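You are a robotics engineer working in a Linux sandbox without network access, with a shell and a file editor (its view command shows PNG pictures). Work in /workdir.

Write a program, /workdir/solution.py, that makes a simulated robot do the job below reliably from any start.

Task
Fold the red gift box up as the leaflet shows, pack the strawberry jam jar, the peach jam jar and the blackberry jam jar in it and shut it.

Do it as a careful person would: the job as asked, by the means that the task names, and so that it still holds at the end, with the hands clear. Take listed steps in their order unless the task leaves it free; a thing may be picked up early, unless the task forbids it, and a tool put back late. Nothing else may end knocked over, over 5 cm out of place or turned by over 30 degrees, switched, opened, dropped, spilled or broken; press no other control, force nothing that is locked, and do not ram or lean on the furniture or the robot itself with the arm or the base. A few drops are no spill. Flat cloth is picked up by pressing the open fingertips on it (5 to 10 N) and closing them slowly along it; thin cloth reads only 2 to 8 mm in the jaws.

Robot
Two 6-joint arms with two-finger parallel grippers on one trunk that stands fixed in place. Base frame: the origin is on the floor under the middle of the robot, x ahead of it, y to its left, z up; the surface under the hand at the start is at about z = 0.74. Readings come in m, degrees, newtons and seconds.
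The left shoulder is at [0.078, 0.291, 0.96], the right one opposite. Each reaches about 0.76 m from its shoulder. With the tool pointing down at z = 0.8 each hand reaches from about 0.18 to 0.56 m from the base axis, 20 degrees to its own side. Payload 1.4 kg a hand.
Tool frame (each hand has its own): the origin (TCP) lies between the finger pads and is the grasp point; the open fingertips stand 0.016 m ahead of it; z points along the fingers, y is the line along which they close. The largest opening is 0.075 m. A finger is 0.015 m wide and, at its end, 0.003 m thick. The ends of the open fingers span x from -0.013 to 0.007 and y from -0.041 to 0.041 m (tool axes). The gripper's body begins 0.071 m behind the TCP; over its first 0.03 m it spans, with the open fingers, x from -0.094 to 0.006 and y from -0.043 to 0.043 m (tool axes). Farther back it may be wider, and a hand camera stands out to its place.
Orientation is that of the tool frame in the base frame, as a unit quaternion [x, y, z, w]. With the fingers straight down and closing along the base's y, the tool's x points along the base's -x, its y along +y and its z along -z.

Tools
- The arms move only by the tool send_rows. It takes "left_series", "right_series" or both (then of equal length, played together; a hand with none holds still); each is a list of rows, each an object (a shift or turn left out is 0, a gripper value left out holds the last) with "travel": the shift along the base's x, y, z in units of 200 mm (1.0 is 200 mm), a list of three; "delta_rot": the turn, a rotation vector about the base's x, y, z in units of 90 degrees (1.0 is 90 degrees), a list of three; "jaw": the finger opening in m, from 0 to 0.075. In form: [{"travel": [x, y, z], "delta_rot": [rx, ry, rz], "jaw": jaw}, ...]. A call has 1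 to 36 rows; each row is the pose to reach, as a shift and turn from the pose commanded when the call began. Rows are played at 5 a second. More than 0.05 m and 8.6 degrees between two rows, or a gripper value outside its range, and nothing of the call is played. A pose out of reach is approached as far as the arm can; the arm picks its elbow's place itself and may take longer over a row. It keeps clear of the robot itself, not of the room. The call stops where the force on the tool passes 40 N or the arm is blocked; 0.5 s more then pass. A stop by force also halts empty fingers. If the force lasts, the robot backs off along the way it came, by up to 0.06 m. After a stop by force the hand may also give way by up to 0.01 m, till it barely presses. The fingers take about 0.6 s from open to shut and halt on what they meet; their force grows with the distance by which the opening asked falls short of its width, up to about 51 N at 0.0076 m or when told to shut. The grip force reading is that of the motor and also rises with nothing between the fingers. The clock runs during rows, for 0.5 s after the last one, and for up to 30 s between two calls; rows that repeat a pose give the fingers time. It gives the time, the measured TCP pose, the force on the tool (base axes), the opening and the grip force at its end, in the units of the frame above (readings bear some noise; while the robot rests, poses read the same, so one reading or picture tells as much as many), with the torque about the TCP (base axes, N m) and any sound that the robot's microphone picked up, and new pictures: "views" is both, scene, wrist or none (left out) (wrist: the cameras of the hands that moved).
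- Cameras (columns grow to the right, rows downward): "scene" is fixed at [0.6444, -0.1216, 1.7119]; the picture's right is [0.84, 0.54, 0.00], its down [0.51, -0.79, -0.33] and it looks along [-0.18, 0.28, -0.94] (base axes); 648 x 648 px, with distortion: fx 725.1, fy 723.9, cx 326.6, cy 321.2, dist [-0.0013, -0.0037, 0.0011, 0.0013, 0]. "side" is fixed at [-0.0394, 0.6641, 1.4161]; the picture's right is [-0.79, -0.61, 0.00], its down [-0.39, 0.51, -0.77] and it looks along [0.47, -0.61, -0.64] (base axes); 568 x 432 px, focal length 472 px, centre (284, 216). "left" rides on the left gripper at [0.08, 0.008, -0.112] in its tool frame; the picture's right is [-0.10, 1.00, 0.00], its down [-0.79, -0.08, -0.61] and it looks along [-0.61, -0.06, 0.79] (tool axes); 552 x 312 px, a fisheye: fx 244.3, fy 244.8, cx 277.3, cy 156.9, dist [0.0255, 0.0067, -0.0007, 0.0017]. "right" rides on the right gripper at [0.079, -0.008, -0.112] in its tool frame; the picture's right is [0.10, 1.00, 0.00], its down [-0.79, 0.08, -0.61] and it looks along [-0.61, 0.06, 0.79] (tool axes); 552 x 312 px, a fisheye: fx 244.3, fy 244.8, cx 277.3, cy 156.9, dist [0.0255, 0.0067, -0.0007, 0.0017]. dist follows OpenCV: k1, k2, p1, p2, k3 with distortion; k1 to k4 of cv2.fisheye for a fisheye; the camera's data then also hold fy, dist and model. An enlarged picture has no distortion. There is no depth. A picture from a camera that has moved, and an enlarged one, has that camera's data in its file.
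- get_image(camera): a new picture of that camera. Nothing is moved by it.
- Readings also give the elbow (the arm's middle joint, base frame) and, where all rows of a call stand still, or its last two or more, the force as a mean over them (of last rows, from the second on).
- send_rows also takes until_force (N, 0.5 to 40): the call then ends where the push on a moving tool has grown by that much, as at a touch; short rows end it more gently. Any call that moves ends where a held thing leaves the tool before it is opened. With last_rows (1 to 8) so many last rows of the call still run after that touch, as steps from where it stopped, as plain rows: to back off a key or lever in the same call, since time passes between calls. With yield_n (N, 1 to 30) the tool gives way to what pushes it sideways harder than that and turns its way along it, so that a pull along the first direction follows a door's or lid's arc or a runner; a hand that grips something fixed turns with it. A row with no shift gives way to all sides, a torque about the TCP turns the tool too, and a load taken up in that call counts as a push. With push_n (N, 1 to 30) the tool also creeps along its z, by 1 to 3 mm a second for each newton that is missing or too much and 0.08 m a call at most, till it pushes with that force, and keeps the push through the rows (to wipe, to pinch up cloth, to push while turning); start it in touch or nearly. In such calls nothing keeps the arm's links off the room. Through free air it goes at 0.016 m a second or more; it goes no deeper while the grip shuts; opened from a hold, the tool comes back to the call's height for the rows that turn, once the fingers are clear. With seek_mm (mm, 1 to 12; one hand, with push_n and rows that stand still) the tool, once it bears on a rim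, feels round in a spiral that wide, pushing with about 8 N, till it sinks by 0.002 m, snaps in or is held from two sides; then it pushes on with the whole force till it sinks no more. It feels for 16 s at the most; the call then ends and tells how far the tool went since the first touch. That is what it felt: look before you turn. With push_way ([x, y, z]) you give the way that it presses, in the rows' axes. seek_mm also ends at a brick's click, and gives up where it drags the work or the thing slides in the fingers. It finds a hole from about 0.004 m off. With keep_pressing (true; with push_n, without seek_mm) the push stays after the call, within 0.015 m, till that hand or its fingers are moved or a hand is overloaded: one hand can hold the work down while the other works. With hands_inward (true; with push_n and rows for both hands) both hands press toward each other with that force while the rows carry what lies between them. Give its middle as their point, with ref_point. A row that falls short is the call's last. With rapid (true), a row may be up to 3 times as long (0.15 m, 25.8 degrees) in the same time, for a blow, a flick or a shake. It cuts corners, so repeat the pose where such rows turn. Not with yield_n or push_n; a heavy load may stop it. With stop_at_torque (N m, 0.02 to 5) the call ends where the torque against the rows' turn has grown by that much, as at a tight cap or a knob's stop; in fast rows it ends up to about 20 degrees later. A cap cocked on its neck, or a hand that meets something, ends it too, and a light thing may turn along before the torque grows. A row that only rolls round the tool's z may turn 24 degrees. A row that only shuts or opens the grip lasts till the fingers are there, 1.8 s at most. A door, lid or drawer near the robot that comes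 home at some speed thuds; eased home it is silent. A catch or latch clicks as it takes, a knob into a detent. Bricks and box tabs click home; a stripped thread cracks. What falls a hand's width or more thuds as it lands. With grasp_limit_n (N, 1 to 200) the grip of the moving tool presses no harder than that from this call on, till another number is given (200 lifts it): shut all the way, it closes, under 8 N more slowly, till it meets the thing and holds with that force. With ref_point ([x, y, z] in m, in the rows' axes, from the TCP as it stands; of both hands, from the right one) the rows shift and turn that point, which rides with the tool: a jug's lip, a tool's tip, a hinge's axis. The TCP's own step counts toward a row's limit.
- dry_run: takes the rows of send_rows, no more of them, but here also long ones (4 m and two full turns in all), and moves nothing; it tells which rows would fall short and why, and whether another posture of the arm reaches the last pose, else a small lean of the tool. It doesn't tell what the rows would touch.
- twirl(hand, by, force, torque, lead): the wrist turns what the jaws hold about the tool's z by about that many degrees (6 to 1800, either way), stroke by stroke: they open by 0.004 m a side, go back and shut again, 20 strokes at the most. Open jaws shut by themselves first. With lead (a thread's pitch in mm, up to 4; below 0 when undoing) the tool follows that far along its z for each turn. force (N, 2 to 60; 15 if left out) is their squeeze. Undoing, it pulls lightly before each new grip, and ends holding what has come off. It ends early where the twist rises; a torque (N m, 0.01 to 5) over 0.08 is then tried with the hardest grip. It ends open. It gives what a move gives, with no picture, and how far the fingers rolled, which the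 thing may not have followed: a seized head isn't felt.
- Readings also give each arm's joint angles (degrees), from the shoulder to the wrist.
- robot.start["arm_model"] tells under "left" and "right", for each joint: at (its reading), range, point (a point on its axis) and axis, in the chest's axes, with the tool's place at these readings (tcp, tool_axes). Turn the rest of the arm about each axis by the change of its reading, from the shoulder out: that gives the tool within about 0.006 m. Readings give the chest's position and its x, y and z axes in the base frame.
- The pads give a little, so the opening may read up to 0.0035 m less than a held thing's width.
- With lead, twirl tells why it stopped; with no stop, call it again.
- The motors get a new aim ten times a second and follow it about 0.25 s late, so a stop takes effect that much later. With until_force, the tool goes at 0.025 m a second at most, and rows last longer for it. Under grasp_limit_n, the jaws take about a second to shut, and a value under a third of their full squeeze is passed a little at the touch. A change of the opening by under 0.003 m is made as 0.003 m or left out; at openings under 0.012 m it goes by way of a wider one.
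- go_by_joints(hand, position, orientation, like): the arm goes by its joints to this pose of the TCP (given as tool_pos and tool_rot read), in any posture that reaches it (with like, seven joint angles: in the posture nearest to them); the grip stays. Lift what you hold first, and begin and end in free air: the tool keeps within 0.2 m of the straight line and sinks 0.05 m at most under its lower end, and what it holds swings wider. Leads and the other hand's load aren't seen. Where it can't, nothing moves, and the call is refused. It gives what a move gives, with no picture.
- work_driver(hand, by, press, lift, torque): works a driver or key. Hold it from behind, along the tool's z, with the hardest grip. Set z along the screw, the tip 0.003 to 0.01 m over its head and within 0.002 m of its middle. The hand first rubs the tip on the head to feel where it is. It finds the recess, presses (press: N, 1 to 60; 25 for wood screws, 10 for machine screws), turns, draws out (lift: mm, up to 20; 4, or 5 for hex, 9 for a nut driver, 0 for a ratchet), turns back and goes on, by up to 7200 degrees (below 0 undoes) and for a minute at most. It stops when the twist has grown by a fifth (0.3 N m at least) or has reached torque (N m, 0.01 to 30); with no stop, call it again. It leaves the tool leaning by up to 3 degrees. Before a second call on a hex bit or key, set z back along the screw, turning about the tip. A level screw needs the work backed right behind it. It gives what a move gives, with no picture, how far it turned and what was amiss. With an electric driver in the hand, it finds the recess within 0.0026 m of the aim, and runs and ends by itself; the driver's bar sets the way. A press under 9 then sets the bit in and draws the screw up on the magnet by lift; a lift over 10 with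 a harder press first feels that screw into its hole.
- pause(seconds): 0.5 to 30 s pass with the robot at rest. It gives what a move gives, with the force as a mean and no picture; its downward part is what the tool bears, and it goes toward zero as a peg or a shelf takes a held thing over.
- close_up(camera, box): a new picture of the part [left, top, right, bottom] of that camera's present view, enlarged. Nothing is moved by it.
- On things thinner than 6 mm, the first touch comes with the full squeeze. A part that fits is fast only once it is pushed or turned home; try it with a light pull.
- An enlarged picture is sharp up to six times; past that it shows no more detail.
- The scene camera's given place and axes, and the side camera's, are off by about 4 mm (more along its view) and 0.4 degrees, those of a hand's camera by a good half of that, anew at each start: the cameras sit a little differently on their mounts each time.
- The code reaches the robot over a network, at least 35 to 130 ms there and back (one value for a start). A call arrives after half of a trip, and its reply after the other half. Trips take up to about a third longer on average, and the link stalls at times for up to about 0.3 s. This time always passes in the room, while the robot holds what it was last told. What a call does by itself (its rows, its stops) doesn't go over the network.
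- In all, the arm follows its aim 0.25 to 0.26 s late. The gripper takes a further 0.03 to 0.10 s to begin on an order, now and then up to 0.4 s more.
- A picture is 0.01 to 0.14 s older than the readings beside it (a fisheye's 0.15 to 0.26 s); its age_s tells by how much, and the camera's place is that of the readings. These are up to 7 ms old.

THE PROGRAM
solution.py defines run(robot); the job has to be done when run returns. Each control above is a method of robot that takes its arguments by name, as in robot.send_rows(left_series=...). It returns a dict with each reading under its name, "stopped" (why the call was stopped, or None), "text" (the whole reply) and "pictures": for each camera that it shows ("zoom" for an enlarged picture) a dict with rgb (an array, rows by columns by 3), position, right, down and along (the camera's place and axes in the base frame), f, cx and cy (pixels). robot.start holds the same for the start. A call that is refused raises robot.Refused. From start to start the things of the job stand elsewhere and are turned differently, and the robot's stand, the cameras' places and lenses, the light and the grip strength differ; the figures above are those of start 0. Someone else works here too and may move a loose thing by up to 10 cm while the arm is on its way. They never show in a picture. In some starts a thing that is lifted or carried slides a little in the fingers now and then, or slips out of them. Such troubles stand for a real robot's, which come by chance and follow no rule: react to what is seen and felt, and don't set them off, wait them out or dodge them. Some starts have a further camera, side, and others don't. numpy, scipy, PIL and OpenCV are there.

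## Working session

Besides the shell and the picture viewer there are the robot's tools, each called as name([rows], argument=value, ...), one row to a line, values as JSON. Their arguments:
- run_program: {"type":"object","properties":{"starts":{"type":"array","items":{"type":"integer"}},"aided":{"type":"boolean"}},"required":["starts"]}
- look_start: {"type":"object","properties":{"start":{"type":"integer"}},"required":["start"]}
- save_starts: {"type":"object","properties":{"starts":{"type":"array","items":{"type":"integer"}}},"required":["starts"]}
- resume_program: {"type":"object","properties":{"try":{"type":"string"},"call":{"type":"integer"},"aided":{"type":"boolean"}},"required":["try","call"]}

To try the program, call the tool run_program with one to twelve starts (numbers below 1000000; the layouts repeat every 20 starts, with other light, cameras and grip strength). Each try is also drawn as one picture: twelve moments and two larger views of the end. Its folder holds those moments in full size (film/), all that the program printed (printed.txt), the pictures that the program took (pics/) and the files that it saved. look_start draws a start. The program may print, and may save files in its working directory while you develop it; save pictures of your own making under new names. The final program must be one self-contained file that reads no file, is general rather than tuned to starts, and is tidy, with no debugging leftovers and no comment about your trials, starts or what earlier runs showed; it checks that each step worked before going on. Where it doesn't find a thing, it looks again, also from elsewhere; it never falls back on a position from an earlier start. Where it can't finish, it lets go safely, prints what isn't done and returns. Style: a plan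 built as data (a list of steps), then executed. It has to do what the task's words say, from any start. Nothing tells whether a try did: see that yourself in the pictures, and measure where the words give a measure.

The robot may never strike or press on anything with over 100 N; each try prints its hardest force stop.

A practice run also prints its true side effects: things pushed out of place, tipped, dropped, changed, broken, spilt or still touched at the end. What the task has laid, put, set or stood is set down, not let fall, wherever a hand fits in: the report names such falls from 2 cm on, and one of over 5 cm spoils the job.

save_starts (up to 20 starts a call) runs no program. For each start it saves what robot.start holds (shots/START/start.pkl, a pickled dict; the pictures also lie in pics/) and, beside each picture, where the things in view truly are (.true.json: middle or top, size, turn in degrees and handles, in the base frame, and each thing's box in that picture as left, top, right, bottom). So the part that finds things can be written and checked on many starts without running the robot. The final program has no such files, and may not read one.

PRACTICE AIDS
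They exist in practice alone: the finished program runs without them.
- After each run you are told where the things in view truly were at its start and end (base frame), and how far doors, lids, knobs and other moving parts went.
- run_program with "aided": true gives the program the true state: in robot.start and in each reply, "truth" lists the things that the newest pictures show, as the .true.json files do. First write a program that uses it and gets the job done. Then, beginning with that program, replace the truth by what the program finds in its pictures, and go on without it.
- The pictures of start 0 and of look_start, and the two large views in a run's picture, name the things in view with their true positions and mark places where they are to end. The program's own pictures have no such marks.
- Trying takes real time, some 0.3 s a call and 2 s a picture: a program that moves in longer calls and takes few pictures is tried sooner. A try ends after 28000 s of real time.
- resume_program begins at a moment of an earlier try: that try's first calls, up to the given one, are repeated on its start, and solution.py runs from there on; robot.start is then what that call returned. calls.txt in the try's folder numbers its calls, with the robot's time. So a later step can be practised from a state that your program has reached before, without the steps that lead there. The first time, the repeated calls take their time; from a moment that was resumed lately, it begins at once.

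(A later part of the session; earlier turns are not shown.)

```bash
cd /workdir && ls && ls src dev && wc -l src/*.py
```

```text
dev
pics
runs
shots
solution.py
src
start0
dev:
aid.py
aid_old.py
an
arm.py
box.py
c1.py
c_box_old.py
cal10.pkl
conv.py
d_vision_old.py
dist.py
dry.py
dry2.py
dry3.py
e1.py
e10.py
e11.py
e12.py
e13.py
e14.py
e15.py
e16.py
e17.py
e18.py
e19.py
e2.py
e20.py
e21.py
e22.py
e23.py
e24.py
e25.py
e26.py
e27.py
e28.py
e29.py
e3.py
e30.py
e31.py
e32.py
e33.py
e4.py
e5.py
e6.py
e7.py
e8.py
e9.py
ease.py
ed.py
from.sh
head.py
lib.py
log.sh
looks.py
mk.sh
mock.py
mock2.py
mont.py
old2
ortho.png
pre.py
prim.py
push.py
state
t_cal.py
t_cal2.py
t_cal3.py
t_cal4.py
t_find.py
t_fing.py
t_fing2.py
t_fing3.py
t_look.py
t_room.py
x1.py
x2.py
x3.py
x4.py

src:
a_geometry.py
b_arm.py
c_box.py
d_vision.py
e_rig.py
f_room.py
g_job.py
h_survey.py
i_walls.py
j_sides.py
k_pack.py
y_plan.py
  111 src/a_geometry.py
  209 src/b_arm.py
   93 src/c_box.py
  231 src/d_vision.py
  153 src/e_rig.py
  121 src/f_room.py
  216 src/g_job.py
  179 src/h_survey.py
  237 src/i_walls.py
  122 src/j_sides.py
  224 src/k_pack.py
  132 src/y_plan.py
 2028 total
```

```bash
cd /workdir && cat src/a_geometry.py src/b_arm.py src/c_box.py
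```

```text
"""Fold the red gift box, pack the three jam jars in it and shut it.

Lengths are in mm, angles in degrees, forces in N.  Poses are 4 x 4 matrices.
The box frame has x along the box (to its right), y toward the lid and z up
from the table.  An end of the box is -1 (left) or +1 (right).
"""
from collections import Counter, namedtuple
from contextlib import suppress
from functools import lru_cache
from itertools import product

import cv2
import numpy as np
from numpy.linalg import inv, norm
from scipy.sparse.csgraph import dijkstra
from scipy.spatial import cKDTree
from scipy.spatial.distance import cdist
from scipy.spatial.transform import Rotation

TABLE = 740.0
X, Y, Z = np.eye(3)
HANDS = ('left', 'right')
OTHER = {'left': 'right', 'right': 'left'}


class Trouble(Exception):
    """A step did not go as planned; it may be tried again."""


# ---------------------------------------------------------------- geometry

def unit(v):
    v = np.asarray(v, float)
    return v / (norm(v, axis=-1, keepdims=True) + 1e-12)


def sin(angle):
    return np.sin(np.radians(angle))


def cos(angle):
    return np.cos(np.radians(angle))


def heading(angle):
    return np.array([cos(angle), sin(angle), 0.0])


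def rot(axis, angle):
    x, y, z = axis
    K = np.array([[0, -z, y], [z, 0, -x], [-y, x, 0.0]])
    return np.eye(3) + sin(angle) * K + (1 - cos(angle)) * K @ K


def turn_of(R):
    return np.degrees(Rotation.from_matrix(R).as_rotvec())


def pose(R=np.eye(3), p=(0, 0, 0)):
    T = np.eye(4)
    T[:3, :3], T[:3, 3] = R, p
    return T


def shift(*p):
    return pose(p=np.hstack(p))


def twist(x):
    return pose(rot(unit(x[3:]), norm(x[3:])), x[:3])


def apply(T, points):
    return np.asarray(points, float) @ T[:3, :3].T + T[:3, 3]


def on_table(x, y, yaw):
    return pose(rot(Z, yaw), (x, y, TABLE))


def place_of(T):
    return np.array([T[0, 3], T[1, 3], np.degrees(np.arctan2(T[1, 0], T[0, 0]))])


def apart(A, B):
    """Distance and angle between two poses."""
    return norm(B[:3, 3] - A[:3, 3]), norm(turn_of(B[:3, :3] @ A[:3, :3].T))


def blend(A, B, t):
    w = turn_of(B[:3, :3] @ A[:3, :3].T)
    return pose(rot(unit(w), t * norm(w)) @ A[:3, :3], A[:3, 3] + t * (B[:3, 3] - A[:3, 3]))


def polyline(corners, step):
    return np.vstack([np.linspace(a, b, int(norm(np.subtract(b, a)) / step) + 1, endpoint=False)
                      for a, b in zip(corners, corners[1:])] + [corners[-1]])


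def solve_robustly(residuals, start, scale, spread, mean=0.0, rounds=3):
    """Least squares that discounts outliers, with a Gaussian prior on the unknowns."""
    x, spread = np.array(start, float), np.asarray(spread, float)
    for _ in range(rounds):
        r = residuals(x)
        J = np.array([(residuals(x + d) - r) / 1e-3 for d in np.eye(len(x)) * 1e-3]).T
        w = 1 / (scale ** 2 + r ** 2)
        H = J.T @ (J * w[:, None]) + np.diag(spread ** -2.0)
        x = x - np.linalg.solve(H, J.T @ (w * r) + (x - mean) / spread ** 2)
    return x, residuals(x), np.sqrt(np.diag(inv(H)))


# ---------------------------------------------------------------- the arms

JOINTS = [0, 1, 3, 4, 5, 6]
STIFFNESS = np.array([80, 80, 80, 10, 10, 10.0])      # of the joints, N m per radian
LINK_WEIGHTS = np.array([1.47, 0.98, 0.47, 0.4, 0.7]) * 9.81
# How far a joint trails its command: by friction, by more of it for each N m, by weight that is not made up for.
FRICTION = np.array([0.31, 0.1, 0.1, 0.6, 0.54, 0.6])
GEAR_FRICTION = np.array([0, 0.118, 0.16, 0.78, 0.9, 0.7])
DROOP = np.array([0, 0.008, 0.043, 0, 0, 0])
# What lies between a motor's reading and its link: sag per N m, free play, backlash.
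SAG = np.array([0, 0.045, 0.01, 0.35, 0.2, 0.3])
PLAY = np.array([0, 0, 0, 0.15, 0.15, 0.15])
BACKLASH = np.array([0.14, 0.06, 0.02, 0.075, 0.09, 0.12])
# The unknowns of an arm: the pose of its foot, its joints' offsets, the pose of its camera.
ERROR_MEAN = np.r_[0, 0, -1.3, 0, -0.8, 0, 0, 0.55, np.zeros(10)]
ERROR_SPREAD = np.r_[14, 6, 2, 0.25, 0.3, 0.35, 0.35, 0.15, 0.35, 2.2, 1.7, 1.6, 2.3, 1.3, 2, 0.2, 0.2, 0.2]
FREE = np.zeros(6)
TIP = np.array([0, 0, 16.0])
OPEN = 75
LINK_RADIUS = 42
MOST_GIVE = 92      # commanded much farther beyond what it presses on, an arm counts as blocked


def read_pose(reply, side):
    return pose(Rotation.from_quat(reply[side + '_tool_rot']).as_matrix(),
                np.multiply(reply[side + '_tool_pos'], 1000))


def camera_pose(picture):
    axes = np.c_[picture['right'], picture['down'], picture['along']]
    return pose(Rotation.from_matrix(axes).as_matrix(), np.multiply(picture['position'], 1000))


@lru_cache(maxsize=None)
def hand_points(gap):
    """Points on the surface of a hand, in its tool frame."""
    parts = []
    for s in (-1, 1):
        for z, y, back in (((16, -15, -32, -50, -68), (0, 0, 2, 4, 4), (-6, -38, -55, -94, -94)),
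                           ((16, -10, -32, -50, -68), (2.5, 7, 18, 27, 27), (-6, -32, -55, -94, -94))):
            for t in (0, 0.33, 0.67, 1):
                parts.append(np.c_[6 + t * (np.array(back) - 6), s * (gap / 2 + np.array(y)), z])
    rack = max(44, 65 - gap / 2)
    for z, front, back, y in ((-64, 6, -94, 44), (-86, 6, -94, 44), (-68, -5, -85, rack), (-86, -5, -85, rack)):
        parts.append([(front, y, z), (front, -y, z), (back, -y, z), (back, y, z), (front, y, z)])
    parts += [[(-44 + 29 * cos(a), 29 * sin(a), z) for z in (-86, -200)] for a in range(0, 360, 60)]
    parts.append([(-15, 0, -123), (75, 0, -123)])
    parts += [[(85 + x, y, -121 + z) for y in (-19, 19)] for x, z in ((15, 0), (-15, 0), (0, 15), (0, -15))]
    return np.vstack([polyline(part, 13) for part in parts])


class Chain:
    """The kinematics of one arm, as its motors read."""

    def __init__(self, start, side):
        model = start['arm_model'][side]
        chest = pose(np.array(start['chest axes']).T, np.multiply(start['chest position'], 1000))
        self.q0 = np.array(model['at'])[JOINTS]
        self.limits = np.array(model['range'])[JOINTS]
        self.points = apply(chest, np.array(model['point'])[JOINTS] * 1000)
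        self.axes = unit(np.array(model['axis'])[JOINTS] @ chest[:3, :3].T)
        axes = Rotation.from_matrix(chest[:3, :3] @ np.array(model['tool_axes']).T).as_matrix()
        self.T0 = pose(axes, apply(chest, np.multiply(model['tcp'], 1000)))

    def links(self, q):
        """The tool's pose and each joint's place and axis."""
        R, p, points, axes = np.eye(3), np.zeros(3), [], []
        for point, axis, angle in zip(self.points, self.axes, q - self.q0):
            points.append(R @ point + p)
            axes.append(R @ axis)
            Q = rot(axis, angle)
            p, R = p + R @ (point - Q @ point), R @ Q
        return pose(R, p) @ self.T0, np.array(points), np.array(axes)

    def tool(self, q):
        return self.links(q)[0]

    def jacobian(self, q):
        """The tool's pose and its motion (m, radians) for a radian of each joint."""
        T, points, axes = self.links(q)
        return T, np.vstack([np.cross(axes, T[:3, 3] - points).T / 1000, axes.T])

    def load(self, q, push=FREE):
        """Joint torques (N m) from the arm's weight, less those of a push by the tool."""
        T, P, axes = self.links(q)
        centres = np.array([(P[1] + P[2]) / 2, (P[2] + P[3]) / 2, (P[3] + P[4]) / 2, P[5],
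                            apply(T, [-35, 0, -110])])
        torque = np.zeros(6)
        for j in range(1, 6):
            lever = LINK_WEIGHTS[j - 1:] @ (centres[j - 1:] - P[j]) / 1000
            torque[j] = axes[j, 1] * lever[0] - axes[j, 0] * lever[1]
        return torque - self.jacobian(q)[1].T @ push if push.any() else torque

    def reach(self, G, q, rounds=30):
        """Joint angles near q that give the pose G, and by how much they miss it."""
        weight = np.array([1, 1, 1, 0.2, 0.2, 0.2])
        for _ in range(rounds):
            T, J = self.jacobian(q)
            miss = weight * np.r_[(G[:3, 3] - T[:3, 3]) / 1000, np.radians(turn_of(G[:3, :3] @ T[:3, :3].T))]
            if norm(miss) < 2e-5:
                break
            J = J * weight[:, None]
            step = np.degrees(np.linalg.solve(J.T @ J + 1e-5 * np.eye(6), J.T @ miss))
            q = np.clip(q + step * min(1, 25 / (max(abs(step)) + 1e-9)), *self.limits.T)
        return q, norm(miss) * 1000

    def posture(self, G):
        """The elbow-up joint angles for a pose, in closed form; None out of reach."""
        P, A = self.points, self.axes
        out0 = np.cross(A[1], Z)
        out0 *= np.sign(out0 @ (P[3] - P[0]))
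        across0, z0, z = np.cross(Z, out0), self.T0[:3, 2], G[:3, 2]
        wrist0 = P[5] + A[5] * ((P[4] - P[5]) @ A[5])
        wrist = apply(G @ inv(self.T0), wrist0)
        out = unit((wrist - P[0]) * [1, 1, 0])

        def plane(v, way):
            return complex(v @ way, -v[2])
        upper, fore, last = (plane(v, out0) for v in (P[2] - P[1], P[3] - P[2], wrist0 - P[3]))
        hand = plane(z, out) / (abs(plane(z, out)) + 1e-12) * abs(last)
        span = plane(wrist - P[0], out) - plane(P[1] - P[0], out0) - hand
        k = (abs(upper) ** 2 + abs(span) ** 2 - abs(fore) ** 2) / (2 * abs(upper) * abs(span))
        if abs(k) >= 1:
            return None
        elbow = span / abs(span) * abs(upper) * np.exp(-1j * np.arccos(k))
        t = np.angle([elbow / upper, (span - elbow) / fore, hand / last])
        change = np.degrees([np.arctan2(out @ across0, out @ out0), t[0], t[1] - t[0], t[2] - t[1],
                             np.arcsin(z0 @ across0) - np.arcsin(np.clip(z @ np.cross(Z, out), -1, 1)), 0])
        sign = np.sign((A * [Z, across0, across0, across0, np.cross(across0, wrist0 - P[3]), z0]).sum(1))
        change *= sign
        rest = self.tool(self.q0 + change)[:3, :3].T @ G[:3, :3]
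        change[5] = sign[5] * np.degrees(np.arctan2(rest[1, 0], rest[0, 0]))
        middle = self.limits.mean(1)
        return (self.q0 + change - middle + 180) % 360 - 180 + middle

    def margin(self, q):
        """How far a posture is from the nearest joint limit, or from an elbow that is nearly straight."""
        return -99 if q is None else min((q - self.limits[:, 0]).min(), (self.limits[:, 1] - q).min(), q[2] - 32)


Row = namedtuple('Row', 'command q way push jaw')


class Arm:
    """One arm: where its tool truly is, and what to command to get it somewhere."""

    def __init__(self, start, side):
        self.side, self.chain = side, Chain(start, side)
        self.errors = ERROR_MEAN
        self.mount = inv(read_pose(start, side)) @ camera_pose(start['pictures'][side])
        self.read(start)
        self.row = Row(read_pose(start, side), self.q, np.zeros(6), FREE, OPEN)
        self.bias, self.cargo = np.zeros(6), np.zeros((0, 3))

    def read(self, reply):
        coarse = np.array(reply[self.side + '_joint angles'], float)[JOINTS]
        self.q = self.chain.reach(read_pose(reply, self.side), coarse, 4)[0]
        self.gap = reply[self.side + '_finger_gap'] * 1000
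        self.force = np.array(reply[self.side + '_wrist_force'])

    def true_pose(self, q, way=0.0, push=FREE, errors=None):
        """The tool's true pose at readings q; way tells how each joint last turned."""
        e = self.errors if errors is None else errors
        load = self.chain.load(q, push)
        bent = q + e[6:12] + SAG * (load - [0, 8, 5, 0, 0, 0]) + PLAY * np.tanh(load / 0.1) - BACKLASH * way
        foot = shift(self.chain.points[0])
        return foot @ twist(e[:6]) @ inv(foot) @ self.chain.tool(bent)

    def camera(self, q, way, push=FREE, errors=None):
        e = self.errors if errors is None else errors
        return self.true_pose(q, way, push, e) @ twist(e[12:]) @ self.mount

    @property
    def now(self):
        return self.true_pose(self.q, self.row.way, self.row.push)

    @property
    def aim(self):
        return self.true_pose(self.row.q, self.row.way, self.row.push)

    def posture(self, G):
        """About the readings at which the tool truly has the pose G; None out of reach."""
        q = self.chain.posture(G @ shift(0, 0, -10))
        return q if q is None else self.chain.posture(G @ inv(self.true_pose(q)) @ self.chain.tool(q))

    def solve(self, G, q, way=0.0, push=FREE):
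        """The readings near q at which the tool truly has the pose G."""
        for _ in range(3):
            q, miss = self.chain.reach(G @ inv(self.true_pose(q, way, push)) @ self.chain.tool(q), q)
        if miss > 3:
            raise Trouble(f'out of the {self.side} arm\'s reach')
        return q

    def make_row(self, q, way, push, jaw):
        """Command beyond q by what joint friction and the wanted push take up."""
        load = self.chain.load(q, push)
        lag = way * (FRICTION + GEAR_FRICTION * abs(load)) - DROOP * load
        T, J = self.chain.jacobian(q)
        give = np.degrees(J.T @ push / STIFFNESS)
        give *= min(1, MOST_GIVE / (apart(T, self.chain.tool(q + give))[0] + 1e-9))
        return Row(self.chain.tool(q + lag + give + self.bias), q, way, push, jaw)

    def body(self, q, gap):
        """Points on the hand and what it carries, and points along the middle of the links."""
        joints = self.chain.links(q)[1]
        links = np.vstack([np.linspace(a, b, 8) for a, b in zip(joints[1:5], joints[2:6])])
        return apply(self.true_pose(q), np.vstack([hand_points(round(gap)), self.cargo])), links


# ---------------------------------------------------------------- the box

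Panel = namedtuple('Panel', 'parent crease axis outline')
END = {-1: 'L', 1: 'R'}
HAND_AT = {-1: 'left', 1: 'right'}
CARD = 3.0


def cut_blank():
    """The panels of the flat blank, each after the one that it hangs on."""
    def across(half):
        return half + [(-x, y) for x, y in half[::-1] if x]

    def along(half):
        return half + [(x, -y) for x, y in half[::-1]]
    panels = {
        'base': (None, (0, 0), X, across([(90.7, -46.6), (90.7, 46.6)])),
        'front': ('base', (0, -46.6), -X,
                  across([(0, -93.4), (5.4, -95), (9.3, -99), (11, -104.2), (87.5, -104.2), (87.5, -46.6)])),
        'back': ('base', (0, 46.6), X, across([(87.5, 46.6), (87.5, 104.4)])),
        'lid': ('back', (0, 104.4), X, across([(80, 104.4), (80, 194.6)])),
        'tuck': ('lid', (0, 194.6), X,
                 across([(74.6, 194.6), (74.6, 223), (73, 231.8), (68.3, 238.8), (61.3, 243.6), (52.4, 245.2)]))}
    ear = [(87.4, 49.8), (125.4, 49.8), (129.4, 53.9), (129.4, 86.5), (104.6, 101.1), (87.4, 102.2)]
    wing = [(79.4, 107.2), (87, 108.6), (95.5, 112.2), (103.5, 117.8), (112, 125.5), (120, 134.5),
            (127.9, 145.2), (127.9, 170.2), (79.4, 187.3)]
    for e, end in END.items():
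        for name, parent, crease, outline in (
                ('front ear', 'front', 87.4, [(x, -y) for x, y in ear]),
                ('back ear', 'back', 87.4, ear),
                ('wing', 'lid', 79.4, wing),
                ('outer', 'base', 90.7, along([(90.7, 46.8), (96, 47.8), (149.2, 47.8)])),
                ('top', 'outer' + end, 149.2, along([(149.2, 43.7), (155.7, 43.7)])),
                ('inner', 'top' + end, 155.7, along([(155.7, 43.7), (211, 40.7), (211, 10), (214, 8.2)]))):
            panels[name + end] = (parent, (e * crease, 0), -e * Y, [(e * x, y) for x, y in outline])
    for name, (parent, crease, axis, outline) in panels.items():
        anticlockwise = int(np.sign(cv2.contourArea(np.array(outline, 'f4'), True)))
        panels[name] = Panel(parent, np.r_[crease, CARD / 2], axis,
                             np.array([(*p, CARD / 2) for p in outline[::anticlockwise]]))
    return panels


def fill(outline, step=5):
    """Points all over a panel."""
    low, high = outline.min(0), outline.max(0)
    contour = outline[:, :2].astype('f4')
    grid = [(x, y, CARD / 2) for x in np.arange(low[0], high[0], step) for y in np.arange(low[1], high[1], step)
            if cv2.pointPolygonTest(contour, (float(x), float(y)), False) > 0]
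    return np.vstack([polyline([*outline, outline[0]], step), *grid])


def stretches():
    """The panels' rims in short pieces: their ends, their panel's number, whether they are cut and not creased."""
    for number, (name, panel) in enumerate(PANELS.items()):
        creases = [p for other, p in PANELS.items() if p.parent and name in (other, p.parent)]
        rim = polyline([*panel.outline, panel.outline[0]], 7)
        for ends in np.stack([rim[:-1], rim[1:]], 1):
            yield ends, number, all(norm(np.cross(ends - p.crease, p.axis)) > 0.2 for p in creases)


PANELS = cut_blank()
FACES = {name: fill(panel.outline) for name, panel in PANELS.items()}
RIM, OWNER, CUT = map(np.array, zip(*stretches()))
FLAT = {}       # the angles of the folds, by panel; one that is left out is flat


def frames(angles, B=np.eye(4)):
    """For each panel, the move that takes it from the flat blank to where it is."""
    out = {}
    for name, panel in PANELS.items():
        R = rot(panel.axis, angles.get(name, 0))
        out[name] = out.get(panel.parent, B) @ pose(R, panel.crease - R @ panel.crease)
    return out


def surface(angles, B=np.eye(4)):
    return np.vstack([apply(T, FACES[name]) for name, T in frames(angles, B).items()])


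def lineage(name):
    return [name] + lineage(PANELS[name].parent) if name else []


def slope_of(name, angles):
    return sum(angles.get(panel, 0) for panel in lineage(name))


def face(name, angles):
    """A panel's crease, its direction away from the crease and its inner normal, in the box frame."""
    panel, T = PANELS[name], frames(angles)[name]
    return apply(T, panel.crease), T[:3, :3] @ np.cross(Z, panel.axis), T[:3, 2]
```

```bash
cd /workdir && cat src/d_vision.py src/e_rig.py
```

```text
# ---------------------------------------------------------------- pictures

def hues(rgb):
    """How much redder than green, and how much greener than blue."""
    r, g, b = np.moveaxis(rgb, -1, 0)
    return (r - g) / (r + g + 10), (g - b) / (g + b + 10)


def is_red(rgb):
    warm, yellow = hues(rgb)
    return (warm > 0.27) & (yellow < 0.2) & (rgb[..., 0] > 22)


def is_buff(rgb):
    """The colour of the table, and of the card's cut edges."""
    warm, yellow = hues(rgb)
    return (warm < 0.22) & (yellow > 0.06) & (rgb[..., 1] > 30)


def sample(image, pixels):
    pixels = np.asarray(pixels, 'f4')
    return cv2.remap(image.astype('f4'), pixels[..., 0], pixels[..., 1], cv2.INTER_LINEAR)


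class View:
    """A picture and its camera's pose."""

    def __init__(self, picture, T=None):
        self.picture = picture
        self.T = camera_pose(picture) if T is None else T
        self.rgb = cv2.GaussianBlur(picture['rgb'].astype('f4'), (0, 0), 0.8)
        self.evidence = is_red(self.rgb).astype('f4') - is_buff(self.rgb)
        self.size = np.array(self.evidence.shape[::-1])

    def project(self, points, T=None):
        p, T = self.picture, self.T if T is None else T
        d = (np.reshape(points, (-1, 3)) - T[:3, 3]) @ T[:3, :3]
        k = p.get('dist')
        if p.get('model') == 'fisheye':
            r = np.hypot(d[:, 0], d[:, 1]) + 1e-9
            t = np.arctan2(r, d[:, 2])
            xy = d[:, :2] * (t * np.polyval([*k[3::-1], 1], np.minimum(t * t, 2.5)) / r)[:, None]
        else:
            xy = d[:, :2] / np.maximum(d[:, 2:], 1)
            if k is not None:
                x, y = xy.T
                r2 = np.minimum(x * x + y * y, 2)
                g = 1 + r2 * (k[0] + r2 * k[1])
                xy = np.c_[x * g + 2 * k[2] * x * y + k[3] * (r2 + 2 * x * x),
                           y * g + k[2] * (r2 + 2 * y * y) + 2 * k[3] * x * y]
        return (xy * [p['f'], p.get('fy', p['f'])] + [p['cx'], p['cy']]).reshape(*np.shape(points)[:-1], 2)

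    def from_above(self, image, xs, ys, z):
        """The image as a map of the level plane at z; index it by [x, y]."""
        gx, gy = np.meshgrid(xs, ys, indexing='ij')
        return sample(image, self.project(np.stack([gx, gy, np.full(gx.shape, z)], -1)))

    def rims(self, placed):
        """The rims on the card's near and far faces, which way round they run, and where its thickness shows."""
        T = np.array(list(placed.values()))[OWNER]
        ends, normal = RIM @ T[:, :3, :3].swapaxes(1, 2) + T[:, None, :3, 3], T[:, :3, 2]
        sight = self.T[:3, 3] - ends[:, 0]
        side = np.sign((sight * normal).sum(1))
        up = (normal * side[:, None] * CARD / 2)[:, None]
        return ends + up, ends - up, side, (sight * np.cross(ends[:, 1] - ends[:, 0], normal)).sum(1) > 0

    def draw(self, placed):
        """What the camera would see: 1 + a panel's number where that is red, the negative on its cut edges."""
        near, far, _, shows = self.rims(placed)
        quads = np.clip(self.project(np.hstack([near, far[:, ::-1]])) * 8, -2e4, 2e4).round().astype('i4')
        distance = np.bincount(OWNER, norm(near[:, 0] - self.T[:3, 3], axis=1)) / np.bincount(OWNER)
        distance[0] = np.inf
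        labels = np.zeros(self.evidence.shape, 'i2')
        for k in np.argsort(-distance).tolist():
            own = OWNER == k
            cv2.fillPoly(labels, quads[own & shows & ~CUT], k + 1, shift=3)
            cv2.fillPoly(labels, quads[own & shows & CUT], -k - 1, shift=3)
            cv2.fillPoly(labels, quads[None, own, 0], k + 1, shift=3)
        return labels

    def likeness(self, placed):
        return self.evidence[self.draw(placed) > 0].sum()

    def borders(self, placed):
        """Where red should end in the picture: the panels, the pieces of rim, and the normals out of the red."""
        labels, (near, far, side, shows) = self.draw(placed), self.rims(placed)
        which = np.r_[np.flatnonzero(CUT | ~shows), np.flatnonzero(shows)]
        ends = np.vstack([near[CUT | ~shows], far[shows]])
        way = side[which] * np.r_[np.ones((CUT | ~shows).sum()), np.where(CUT[shows], -1, 1)]
        pixels = self.project(ends)
        along = pixels[:, 1] - pixels[:, 0]
        normals = unit(along)[:, ::-1] * [-1, 1] * way[:, None]
        across = (pixels.mean(1)[:, None] + normals[:, None] * np.array([-3, -1.2, 1.5, 2.5])[:, None]).round()
        seen = labels[tuple(np.clip(across, 0, self.size - 1).astype(int).T[::-1])].T
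        good = ((seen[:, :2] > 0).all(1) & (seen[:, 2:] <= 0).all(1) & (abs(seen[:, 1:3]).T == OWNER[which] + 1).any(0)
                & (abs(across - self.size / 2) < self.size / 2 - 2).all((1, 2)) & (norm(along, axis=1) > 2))
        return OWNER[which[good]], ends[good], normals[good]

    def find_borders(self, ends, normals, reach, T=None):
        """Look along the normals for where red card ends; tells also where it is found, and where it should be."""
        steps, rows = np.arange(-reach - 3, reach + 3.01, 0.5), np.arange(len(ends))
        pixels = self.project(ends, T)
        colours = np.mean([sample(self.rgb, (pixels[:, 0] * t + pixels[:, 1] * (1 - t))[:, None]
                                  + normals[:, None] * steps[:, None]) for t in (0.1, 0.3, 0.5, 0.7, 0.9)], axis=0)
        redness, red, buff = colours[..., 0] - colours[..., 1], is_red(colours), is_buff(colours)
        drop = (redness[:, 5:-7] - redness[:, 7:-5]) / (abs(redness[:, :-12]) + 8)
        score = np.where(red[:, 1:-11] & (buff[:, 10:-2] | buff[:, 12:]), drop * (1 - 0.3 * abs(steps[6:-6]) / reach), 0)
        best = np.clip(score.argmax(1), 1, score.shape[1] - 2)
        before, peak, after = (drop[rows, best + k] for k in (-1, 0, 1))
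        nudge = 0.25 * (before - after) / np.minimum(before - 2 * peak + after, -1e-6)
        found = (score[rows, best] > 0.08) & (abs(nudge) < 0.8)
        in_sight = (red | buff)[:, len(steps) // 2 + np.array([-5, 5])].all(1)
        return self.project(ends.mean(1), T) + normals * (steps[6 + best] + nudge)[:, None], found, in_sight


def locate_camera(view, B, reaches, spread):
    """The camera's true pose, from the outline of the flat blank at B; also how many edge points agree."""
    x, (_, ends, normals) = np.zeros(6), view.borders(frames(FLAT, B))
    for reach in reaches:
        if len(ends) < 30:
            return view.T, 0
        seen, found, _ = view.find_borders(ends, normals, reach, view.T @ twist(x))
        if found.sum() < 30:
            return view.T, 0

        def misses(x):
            return ((view.project(ends.mean(1), view.T @ twist(x)) - seen) * normals).sum(1)[found]
        x, miss, _ = solve_robustly(misses, x, reach / 5, spread)
    return view.T @ twist(x), int((abs(miss) < 0.6).sum())


def search_box(view, angles, around=None):
    """The rough place (x, y, yaw) of the box with these folds, anywhere on the table or around a place."""
    cell, size = 5, 321
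    centre = np.array([400.0, 150.0]) if around is None else around[:2]
    xs, ys = (c + cell * (np.arange(size) - size // 2) for c in centre)
    evidence = view.from_above(view.evidence, xs, ys, TABLE)
    reach = 70 if around is None else 28
    best = (-np.inf, None)
    for yaw in np.arange(-180, 180, 4.0) if around is None else around[2] + np.arange(-48, 49, 4.0):
        shape = view.from_above(view.draw(frames(angles, on_table(*centre, yaw))) > 0, xs[90:-90], ys[90:-90], TABLE)
        score = cv2.matchTemplate(evidence, shape, cv2.TM_CCORR)[90 - reach:91 + reach, 90 - reach:91 + reach]
        cells = np.unravel_index(score.argmax(), score.shape)
        if score.max() > best[0]:
            best = (score.max(), np.r_[centre + cell * (np.array(cells) - reach), yaw])
    return best[1]


class Fit:
    """The box's place, and the folds named in doubts (with their spreads), fitted to pictures."""

    def __init__(self, views, place, angles, doubts):
        self.views, self.fixed, self.names = views, angles, list(doubts)
        self.mean = self.x = np.r_[place, [angles[name] for name in doubts]]
        self.spread = np.r_[12, 12, 6, list(doubts.values())]
        for k in (0, 1, 2, 0, 1):
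            self.scan(k, [0.15, 0.3, 0.5, 0.75, 1, 1.4])
        self.refine(6, 4)
        for k in np.flatnonzero(self.spread[3:] > 5) + 3:
            self.scan(k, [0.3, 0.6, 0.9, 1.3, 1.8, 2.4, 3.2, 4.2, 5.5, 7, 9])
        self.refine(6, 4, 3, 2)

    def shape(self, x):
        return {**self.fixed, **dict(zip(self.names, x[3:]))}, on_table(*x[:3])

    def scan(self, k, offsets):
        """Try other values of one unknown, and keep the one at which the red areas match best."""
        def worth(x):
            return (sum(view.likeness(frames(*self.shape(x))) for view in self.views)
                    - 90 * np.log1p(((x[k] - self.mean[k]) / self.spread[k]) ** 2))
        trials = self.x + np.outer(np.r_[0, offsets, np.negative(offsets)], np.eye(len(self.x))[k]) * self.spread[k]
        self.x = max((x for x in trials if x is trials[0] or k < 3 or -8 < x[k] < 176), key=worth, default=self.x)

    def refine(self, *reaches):
        """Least squares on the borders of the red; notes the share of them that agree, and what stays in doubt."""
        hangs_on = np.array([[name in lineage(panel) for name in self.names] for panel in PANELS])
        for reach in reaches:
            start, (angles, B) = self.x, self.shape(self.x)
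            placed, rows, in_sight = frames(angles, B), [np.zeros((0, len(start) + 2))], 0
            for view in self.views:
                panels, ends, normals = view.borders(placed)
                if not len(ends):
                    continue
                slack = reach * (1.7 if view.picture.get('model') == 'fisheye' else 1)
                seen, found, visible = view.find_borders(ends, normals, np.round(slack))
                points = ends.mean(1)
                motions = [X + 0 * points, Y + 0 * points, np.cross(Z, points - B[:3, 3]) * np.radians(1)]
                for k, name in enumerate(self.names):
                    T, panel = placed[name], PANELS[name]
                    swing = np.cross(T[:3, :3] @ panel.axis, points - apply(T, panel.crease))
                    motions.append(swing * np.radians(1) * hangs_on[panels, k, None])
                u = view.project(points)
                slopes = ((view.project(points + np.array(motions) / 10) - u) * normals).sum(2).T * 10
                rows.append(np.c_[((u - seen) * normals).sum(1), np.full(len(u), slack / 3), slopes][found])
                in_sight += (visible | found).sum()
            miss, scale, slopes = np.split(np.vstack(rows), [1, 2], axis=1)
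            mean = np.where(abs(start - self.mean) < 2 * self.spread, self.mean, start)
            self.x, miss, doubt = solve_robustly(lambda x: miss[:, 0] + slopes @ (x - start), start, scale[:, 0],
                                                 self.spread, mean)
        self.angles, self.B = self.shape(self.x)
        self.share, self.doubts = (abs(miss) < 1.5 * scale[:, 0]).sum() / max(in_sight, 25), doubt


JAR_WIDTH, JAR_HEIGHT = 42.0, 35.0
LID_HUES = {'strawberry': (-12, 39), 'peach': (41, 88), 'blackberry': (-120, -15)}


def find_lid(view, name, around, reach):
    """The middle of a jar's dotted lid, at the height of the point around and within reach of it; or None."""
    xs, ys = (c + np.arange(-reach - 26, reach + 27.0) for c in around[:2])
    rgb = view.from_above(view.picture['rgb'], xs, ys, around[2])
    light = cv2.GaussianBlur(np.log(rgb[..., 1:].sum(2) + 20), (0, 0), 1.1)
    xx, yy, xy = (cv2.Sobel(light, -1, *order) / 4 for order in ((2, 0), (0, 2), (1, 1)))
    dots = -(xx + yy) / 2 - 1.5 * np.hypot((xx - yy) / 2, xy) > 0.010
    dotted = cv2.dilate(dots.astype('f4'), cv2.getStructuringElement(cv2.MORPH_ELLIPSE, (5, 5)))
    warm, yellow = hues(cv2.GaussianBlur(rgb, (0, 0), 3))
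    hued = (np.digitize(np.degrees(np.arctan2(yellow, warm)), LID_HUES[name]) == 1) & (np.hypot(warm, yellow) > 0.05)
    radius = np.hypot(*np.mgrid[-26:27, -26:27])
    disc, ring = radius < 20, abs(radius - 24) < 2.5
    kernel = disc / disc.sum() - 0.3 * ring / ring.sum()
    score = cv2.matchTemplate(dotted * hued, kernel.astype('f4'), cv2.TM_CCORR)
    if score.max() < 0.5:
        return None
    middle = around + np.r_[np.unravel_index(score.argmax(), score.shape), reach] - reach
    away = unit((middle - view.T[:3, 3]) * [1, 1, 0])
    ways = np.array([rot(Z, angle) @ away for angle in range(-110, 111, 5)])
    trials = middle + np.array(list(product(np.arange(-3, 3.1, 0.5), np.arange(-3, 3.1, 0.5), [0])))
    inside, outside = (sample(view.rgb, view.project(trials[:, None] + r * ways)) for r in (19.8, 22.2))
    return trials[norm((inside - outside).mean(1), axis=1).argmax()]


# ---------------------------------------------------------------- moving

Aim = namedtuple('Aim', 'T push jaw', defaults=(FREE, None))


def lean(toward, tilt, camera):
    """Tool axes: the fingers point down, tilted toward a level direction; the camera's side is given."""
    x = unit([camera[0], camera[1], 0])
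    return rot(np.cross(unit([toward[0], toward[1], 0]), Z), tilt) @ np.c_[x, np.cross(-Z, x), -Z]


def at(place, R, point=TIP, force=None, jaw=None):
    """The aim that puts a point of the tool at a place, pushing there with a force."""
    push = FREE if force is None else np.r_[force, np.cross(R @ point, force) / 1000]
    return Aim(pose(R, place - R @ point), push, jaw)


def fingertip(R, toward, gap, corner=0):
    """The end of the pad of the finger that lies toward a direction."""
    return TIP + [corner, np.sign(R[:, 1] @ toward) * gap / 2, 0]


def placed(B, aim):
    return Aim(B @ aim.T, (aim.push.reshape(2, 3) @ B[:3, :3].T).ravel(), aim.jaw)


def backed(aim, distance):
    """The same aim, drawn back along the fingers and without its push."""
    return Aim(aim.T @ shift(0, 0, -distance), FREE, aim.jaw)


def raised(aim, height):
    return Aim(shift(0, 0, height) @ aim.T, FREE, aim.jaw)


class Rig:
    """Both arms, and the calls that move them."""

    def __init__(self, robot):
        self.robot = robot
        self.arms = {side: Arm(robot.start, side) for side in HANDS}
        self.clicks = 0
        self.adrift = set()     # the hands whose commanded pose is known only roughly

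    def move(self, hand, aims, speed=20, spin=5, rest=2, **options):
        """Take the tool through the aims on straight lines, by at most speed mm and spin degrees a row."""
        arm, rows = self.arms[hand], []
        last, row = Aim(arm.aim, arm.row.push, arm.row.jaw), arm.row
        for aim in aims:
            aim = aim._replace(jaw=last.jaw if aim.jaw is None else aim.jaw)
            distance, angle = apart(last.T, aim.T)
            count = int(np.ceil(max(distance / speed, angle / spin, norm((aim.push - last.push)[:3]) / 2.5,
                                    abs(aim.jaw - last.jaw) / max(speed, 5), 0.1)))
            steps = np.arange(1, count + 1.0)
            if rest and aim.T is aims[-1].T and distance > 8 * count:
                steps = np.insert(steps, -1, count - 0.25)
            for t in steps / count:
                push = last.push + t * (aim.push - last.push)
                q = arm.solve(blend(last.T, aim.T, t), row.q, row.way, push)
                way = np.clip(row.way + (q - row.q) / 0.12, -1, 1)
                row = arm.make_row(q, way, push, last.jaw + t * (aim.jaw - last.jaw))
                rows.append(row)
            last = aim
        return self.play({hand: rows + [row] * rest}, **options)

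    def swing(self, routes, jaw=None, rest=2, **options):
        """Take free arms through postures, joint by joint; the fingers go to jaw at the end."""
        plans = {}
        for hand, route in routes.items():
            arm = self.arms[hand]
            if hand in self.adrift:
                self.anchor(hand)
            arm.bias, row, plans[hand] = np.zeros(6), arm.row, []
            for goal in route:
                for q in np.linspace(row.q, goal, int(abs(goal - row.q).max() / 6.5) + 2)[1:]:
                    way = np.clip(row.way + (q - row.q) / 0.12, -1, 1)
                    row = arm.make_row(q, way, FREE, row.jaw)
                    plans[hand].append(row)
                plans[hand].append(row)
            plans[hand].append(row if jaw is None else row._replace(jaw=jaw))
        count = max(map(len, plans.values())) + rest - 2
        return self.play({hand: rows + rows[-1:] * (count - len(rows)) for hand, rows in plans.items()}, **options)

    def grip(self, hand, jaw, force=200, rows=4):
        """Move the fingers alone; gives the opening at which they end."""
        arm = self.arms[hand]
        self.play({hand: [arm.row._replace(jaw=jaw)] * rows}, grasp_limit_n=force)
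        return arm.gap

    def settle(self, hand, tolerance=2.5, limit=1):
        """Nudge an arm until its fingertips are where they are aimed, by at most limit degrees a joint."""
        arm = self.arms[hand]
        for _ in range(3):
            if norm(apply(arm.now, TIP) - apply(arm.aim, TIP)) < tolerance:
                break
            row, miss = arm.row, arm.row.q - arm.q
            off = abs(miss) > 0.2
            arm.bias = np.clip(arm.bias + (miss - 0.15 * np.sign(miss)) * (off & (miss * row.way > 0)), -limit, limit)
            self.play({hand: [arm.make_row(row.q, np.where(off, np.sign(miss), row.way), row.push, row.jaw)] * 2})

    def anchor(self, hand):
        """Rows count from the pose last commanded, which a stop leaves unknown: command a known one."""
        arm = self.arms[hand]
        T, like = arm.row.command, np.zeros(7)
        like[JOINTS] = arm.q
        try:
            arm.read(self.robot.go_by_joints(hand=hand, position=list(T[:3, 3] / 1000), like=list(like),
                                             orientation=list(Rotation.from_matrix(T[:3, :3]).as_quat())))
            self.adrift.discard(hand)
        except self.robot.Refused:
            pass

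    def play(self, plans, slips=3, **options):
        """Send the hands' rows, in as many calls as it takes; go on after a stop for card shifting in the fingers."""
        queue, commands = [], {hand: self.arms[hand].row.command for hand in plans}
        for rows in zip(*plans.values()):
            rows = dict(zip(plans, rows))
            count = int(max(max(np.divide(apart(commands[h], rows[h].command), (46, 8.2))) for h in rows)) + 1
            queue += [{h: row._replace(command=blend(commands[h], row.command, k / count)) for h, row in rows.items()}
                      for k in range(1, count + 1)]
            commands = {h: row.command for h, row in rows.items()}
        while queue:
            batch = queue[:36]
            series = {hand + '_series': [self.order(hand, rows[hand]) for rows in batch] for hand in plans}
            reply = self.robot.send_rows(**series, **options)
            for arm in self.arms.values():
                arm.read(reply)
            for hand, row in batch[-1].items():
                self.arms[hand].row = row
            self.clicks += 'click' in str(reply.get('heard'))
            stop = reply['stopped'] or next((key for key in reply if 'out of reach' in key), None)
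            if not stop:
                queue = queue[36:]
                continue
            for hand in HANDS if reply['stopped'] else plans:
                arm = self.arms[hand]
                before, arm.row = arm.row, Row(read_pose(reply, hand), arm.q, np.zeros(6), FREE, arm.row.jaw)
                self.adrift.add(hand)
                if hand not in plans and before.push.any() and slips:
                    self.play({hand: [before] * 2}, 0)
            if 'left the tool' not in stop or not slips:
                raise Trouble(stop)
            done = int(''.join(filter(str.isdigit, stop.split('row')[-1][:4])) or 1)
            rest = queue[min(done, len(batch)) - 1:]
            return self.play({hand: [rows[hand] for rows in rest] for hand in plans}, slips - 1, **options)

    def order(self, hand, row):
        start = self.arms[hand].row.command
        return {'travel': list((row.command[:3, 3] - start[:3, 3]) / 200),
                'delta_rot': list(turn_of(row.command[:3, :3] @ start[:3, :3].T) / 90),
                'jaw': float(row.jaw) / 1000}
```

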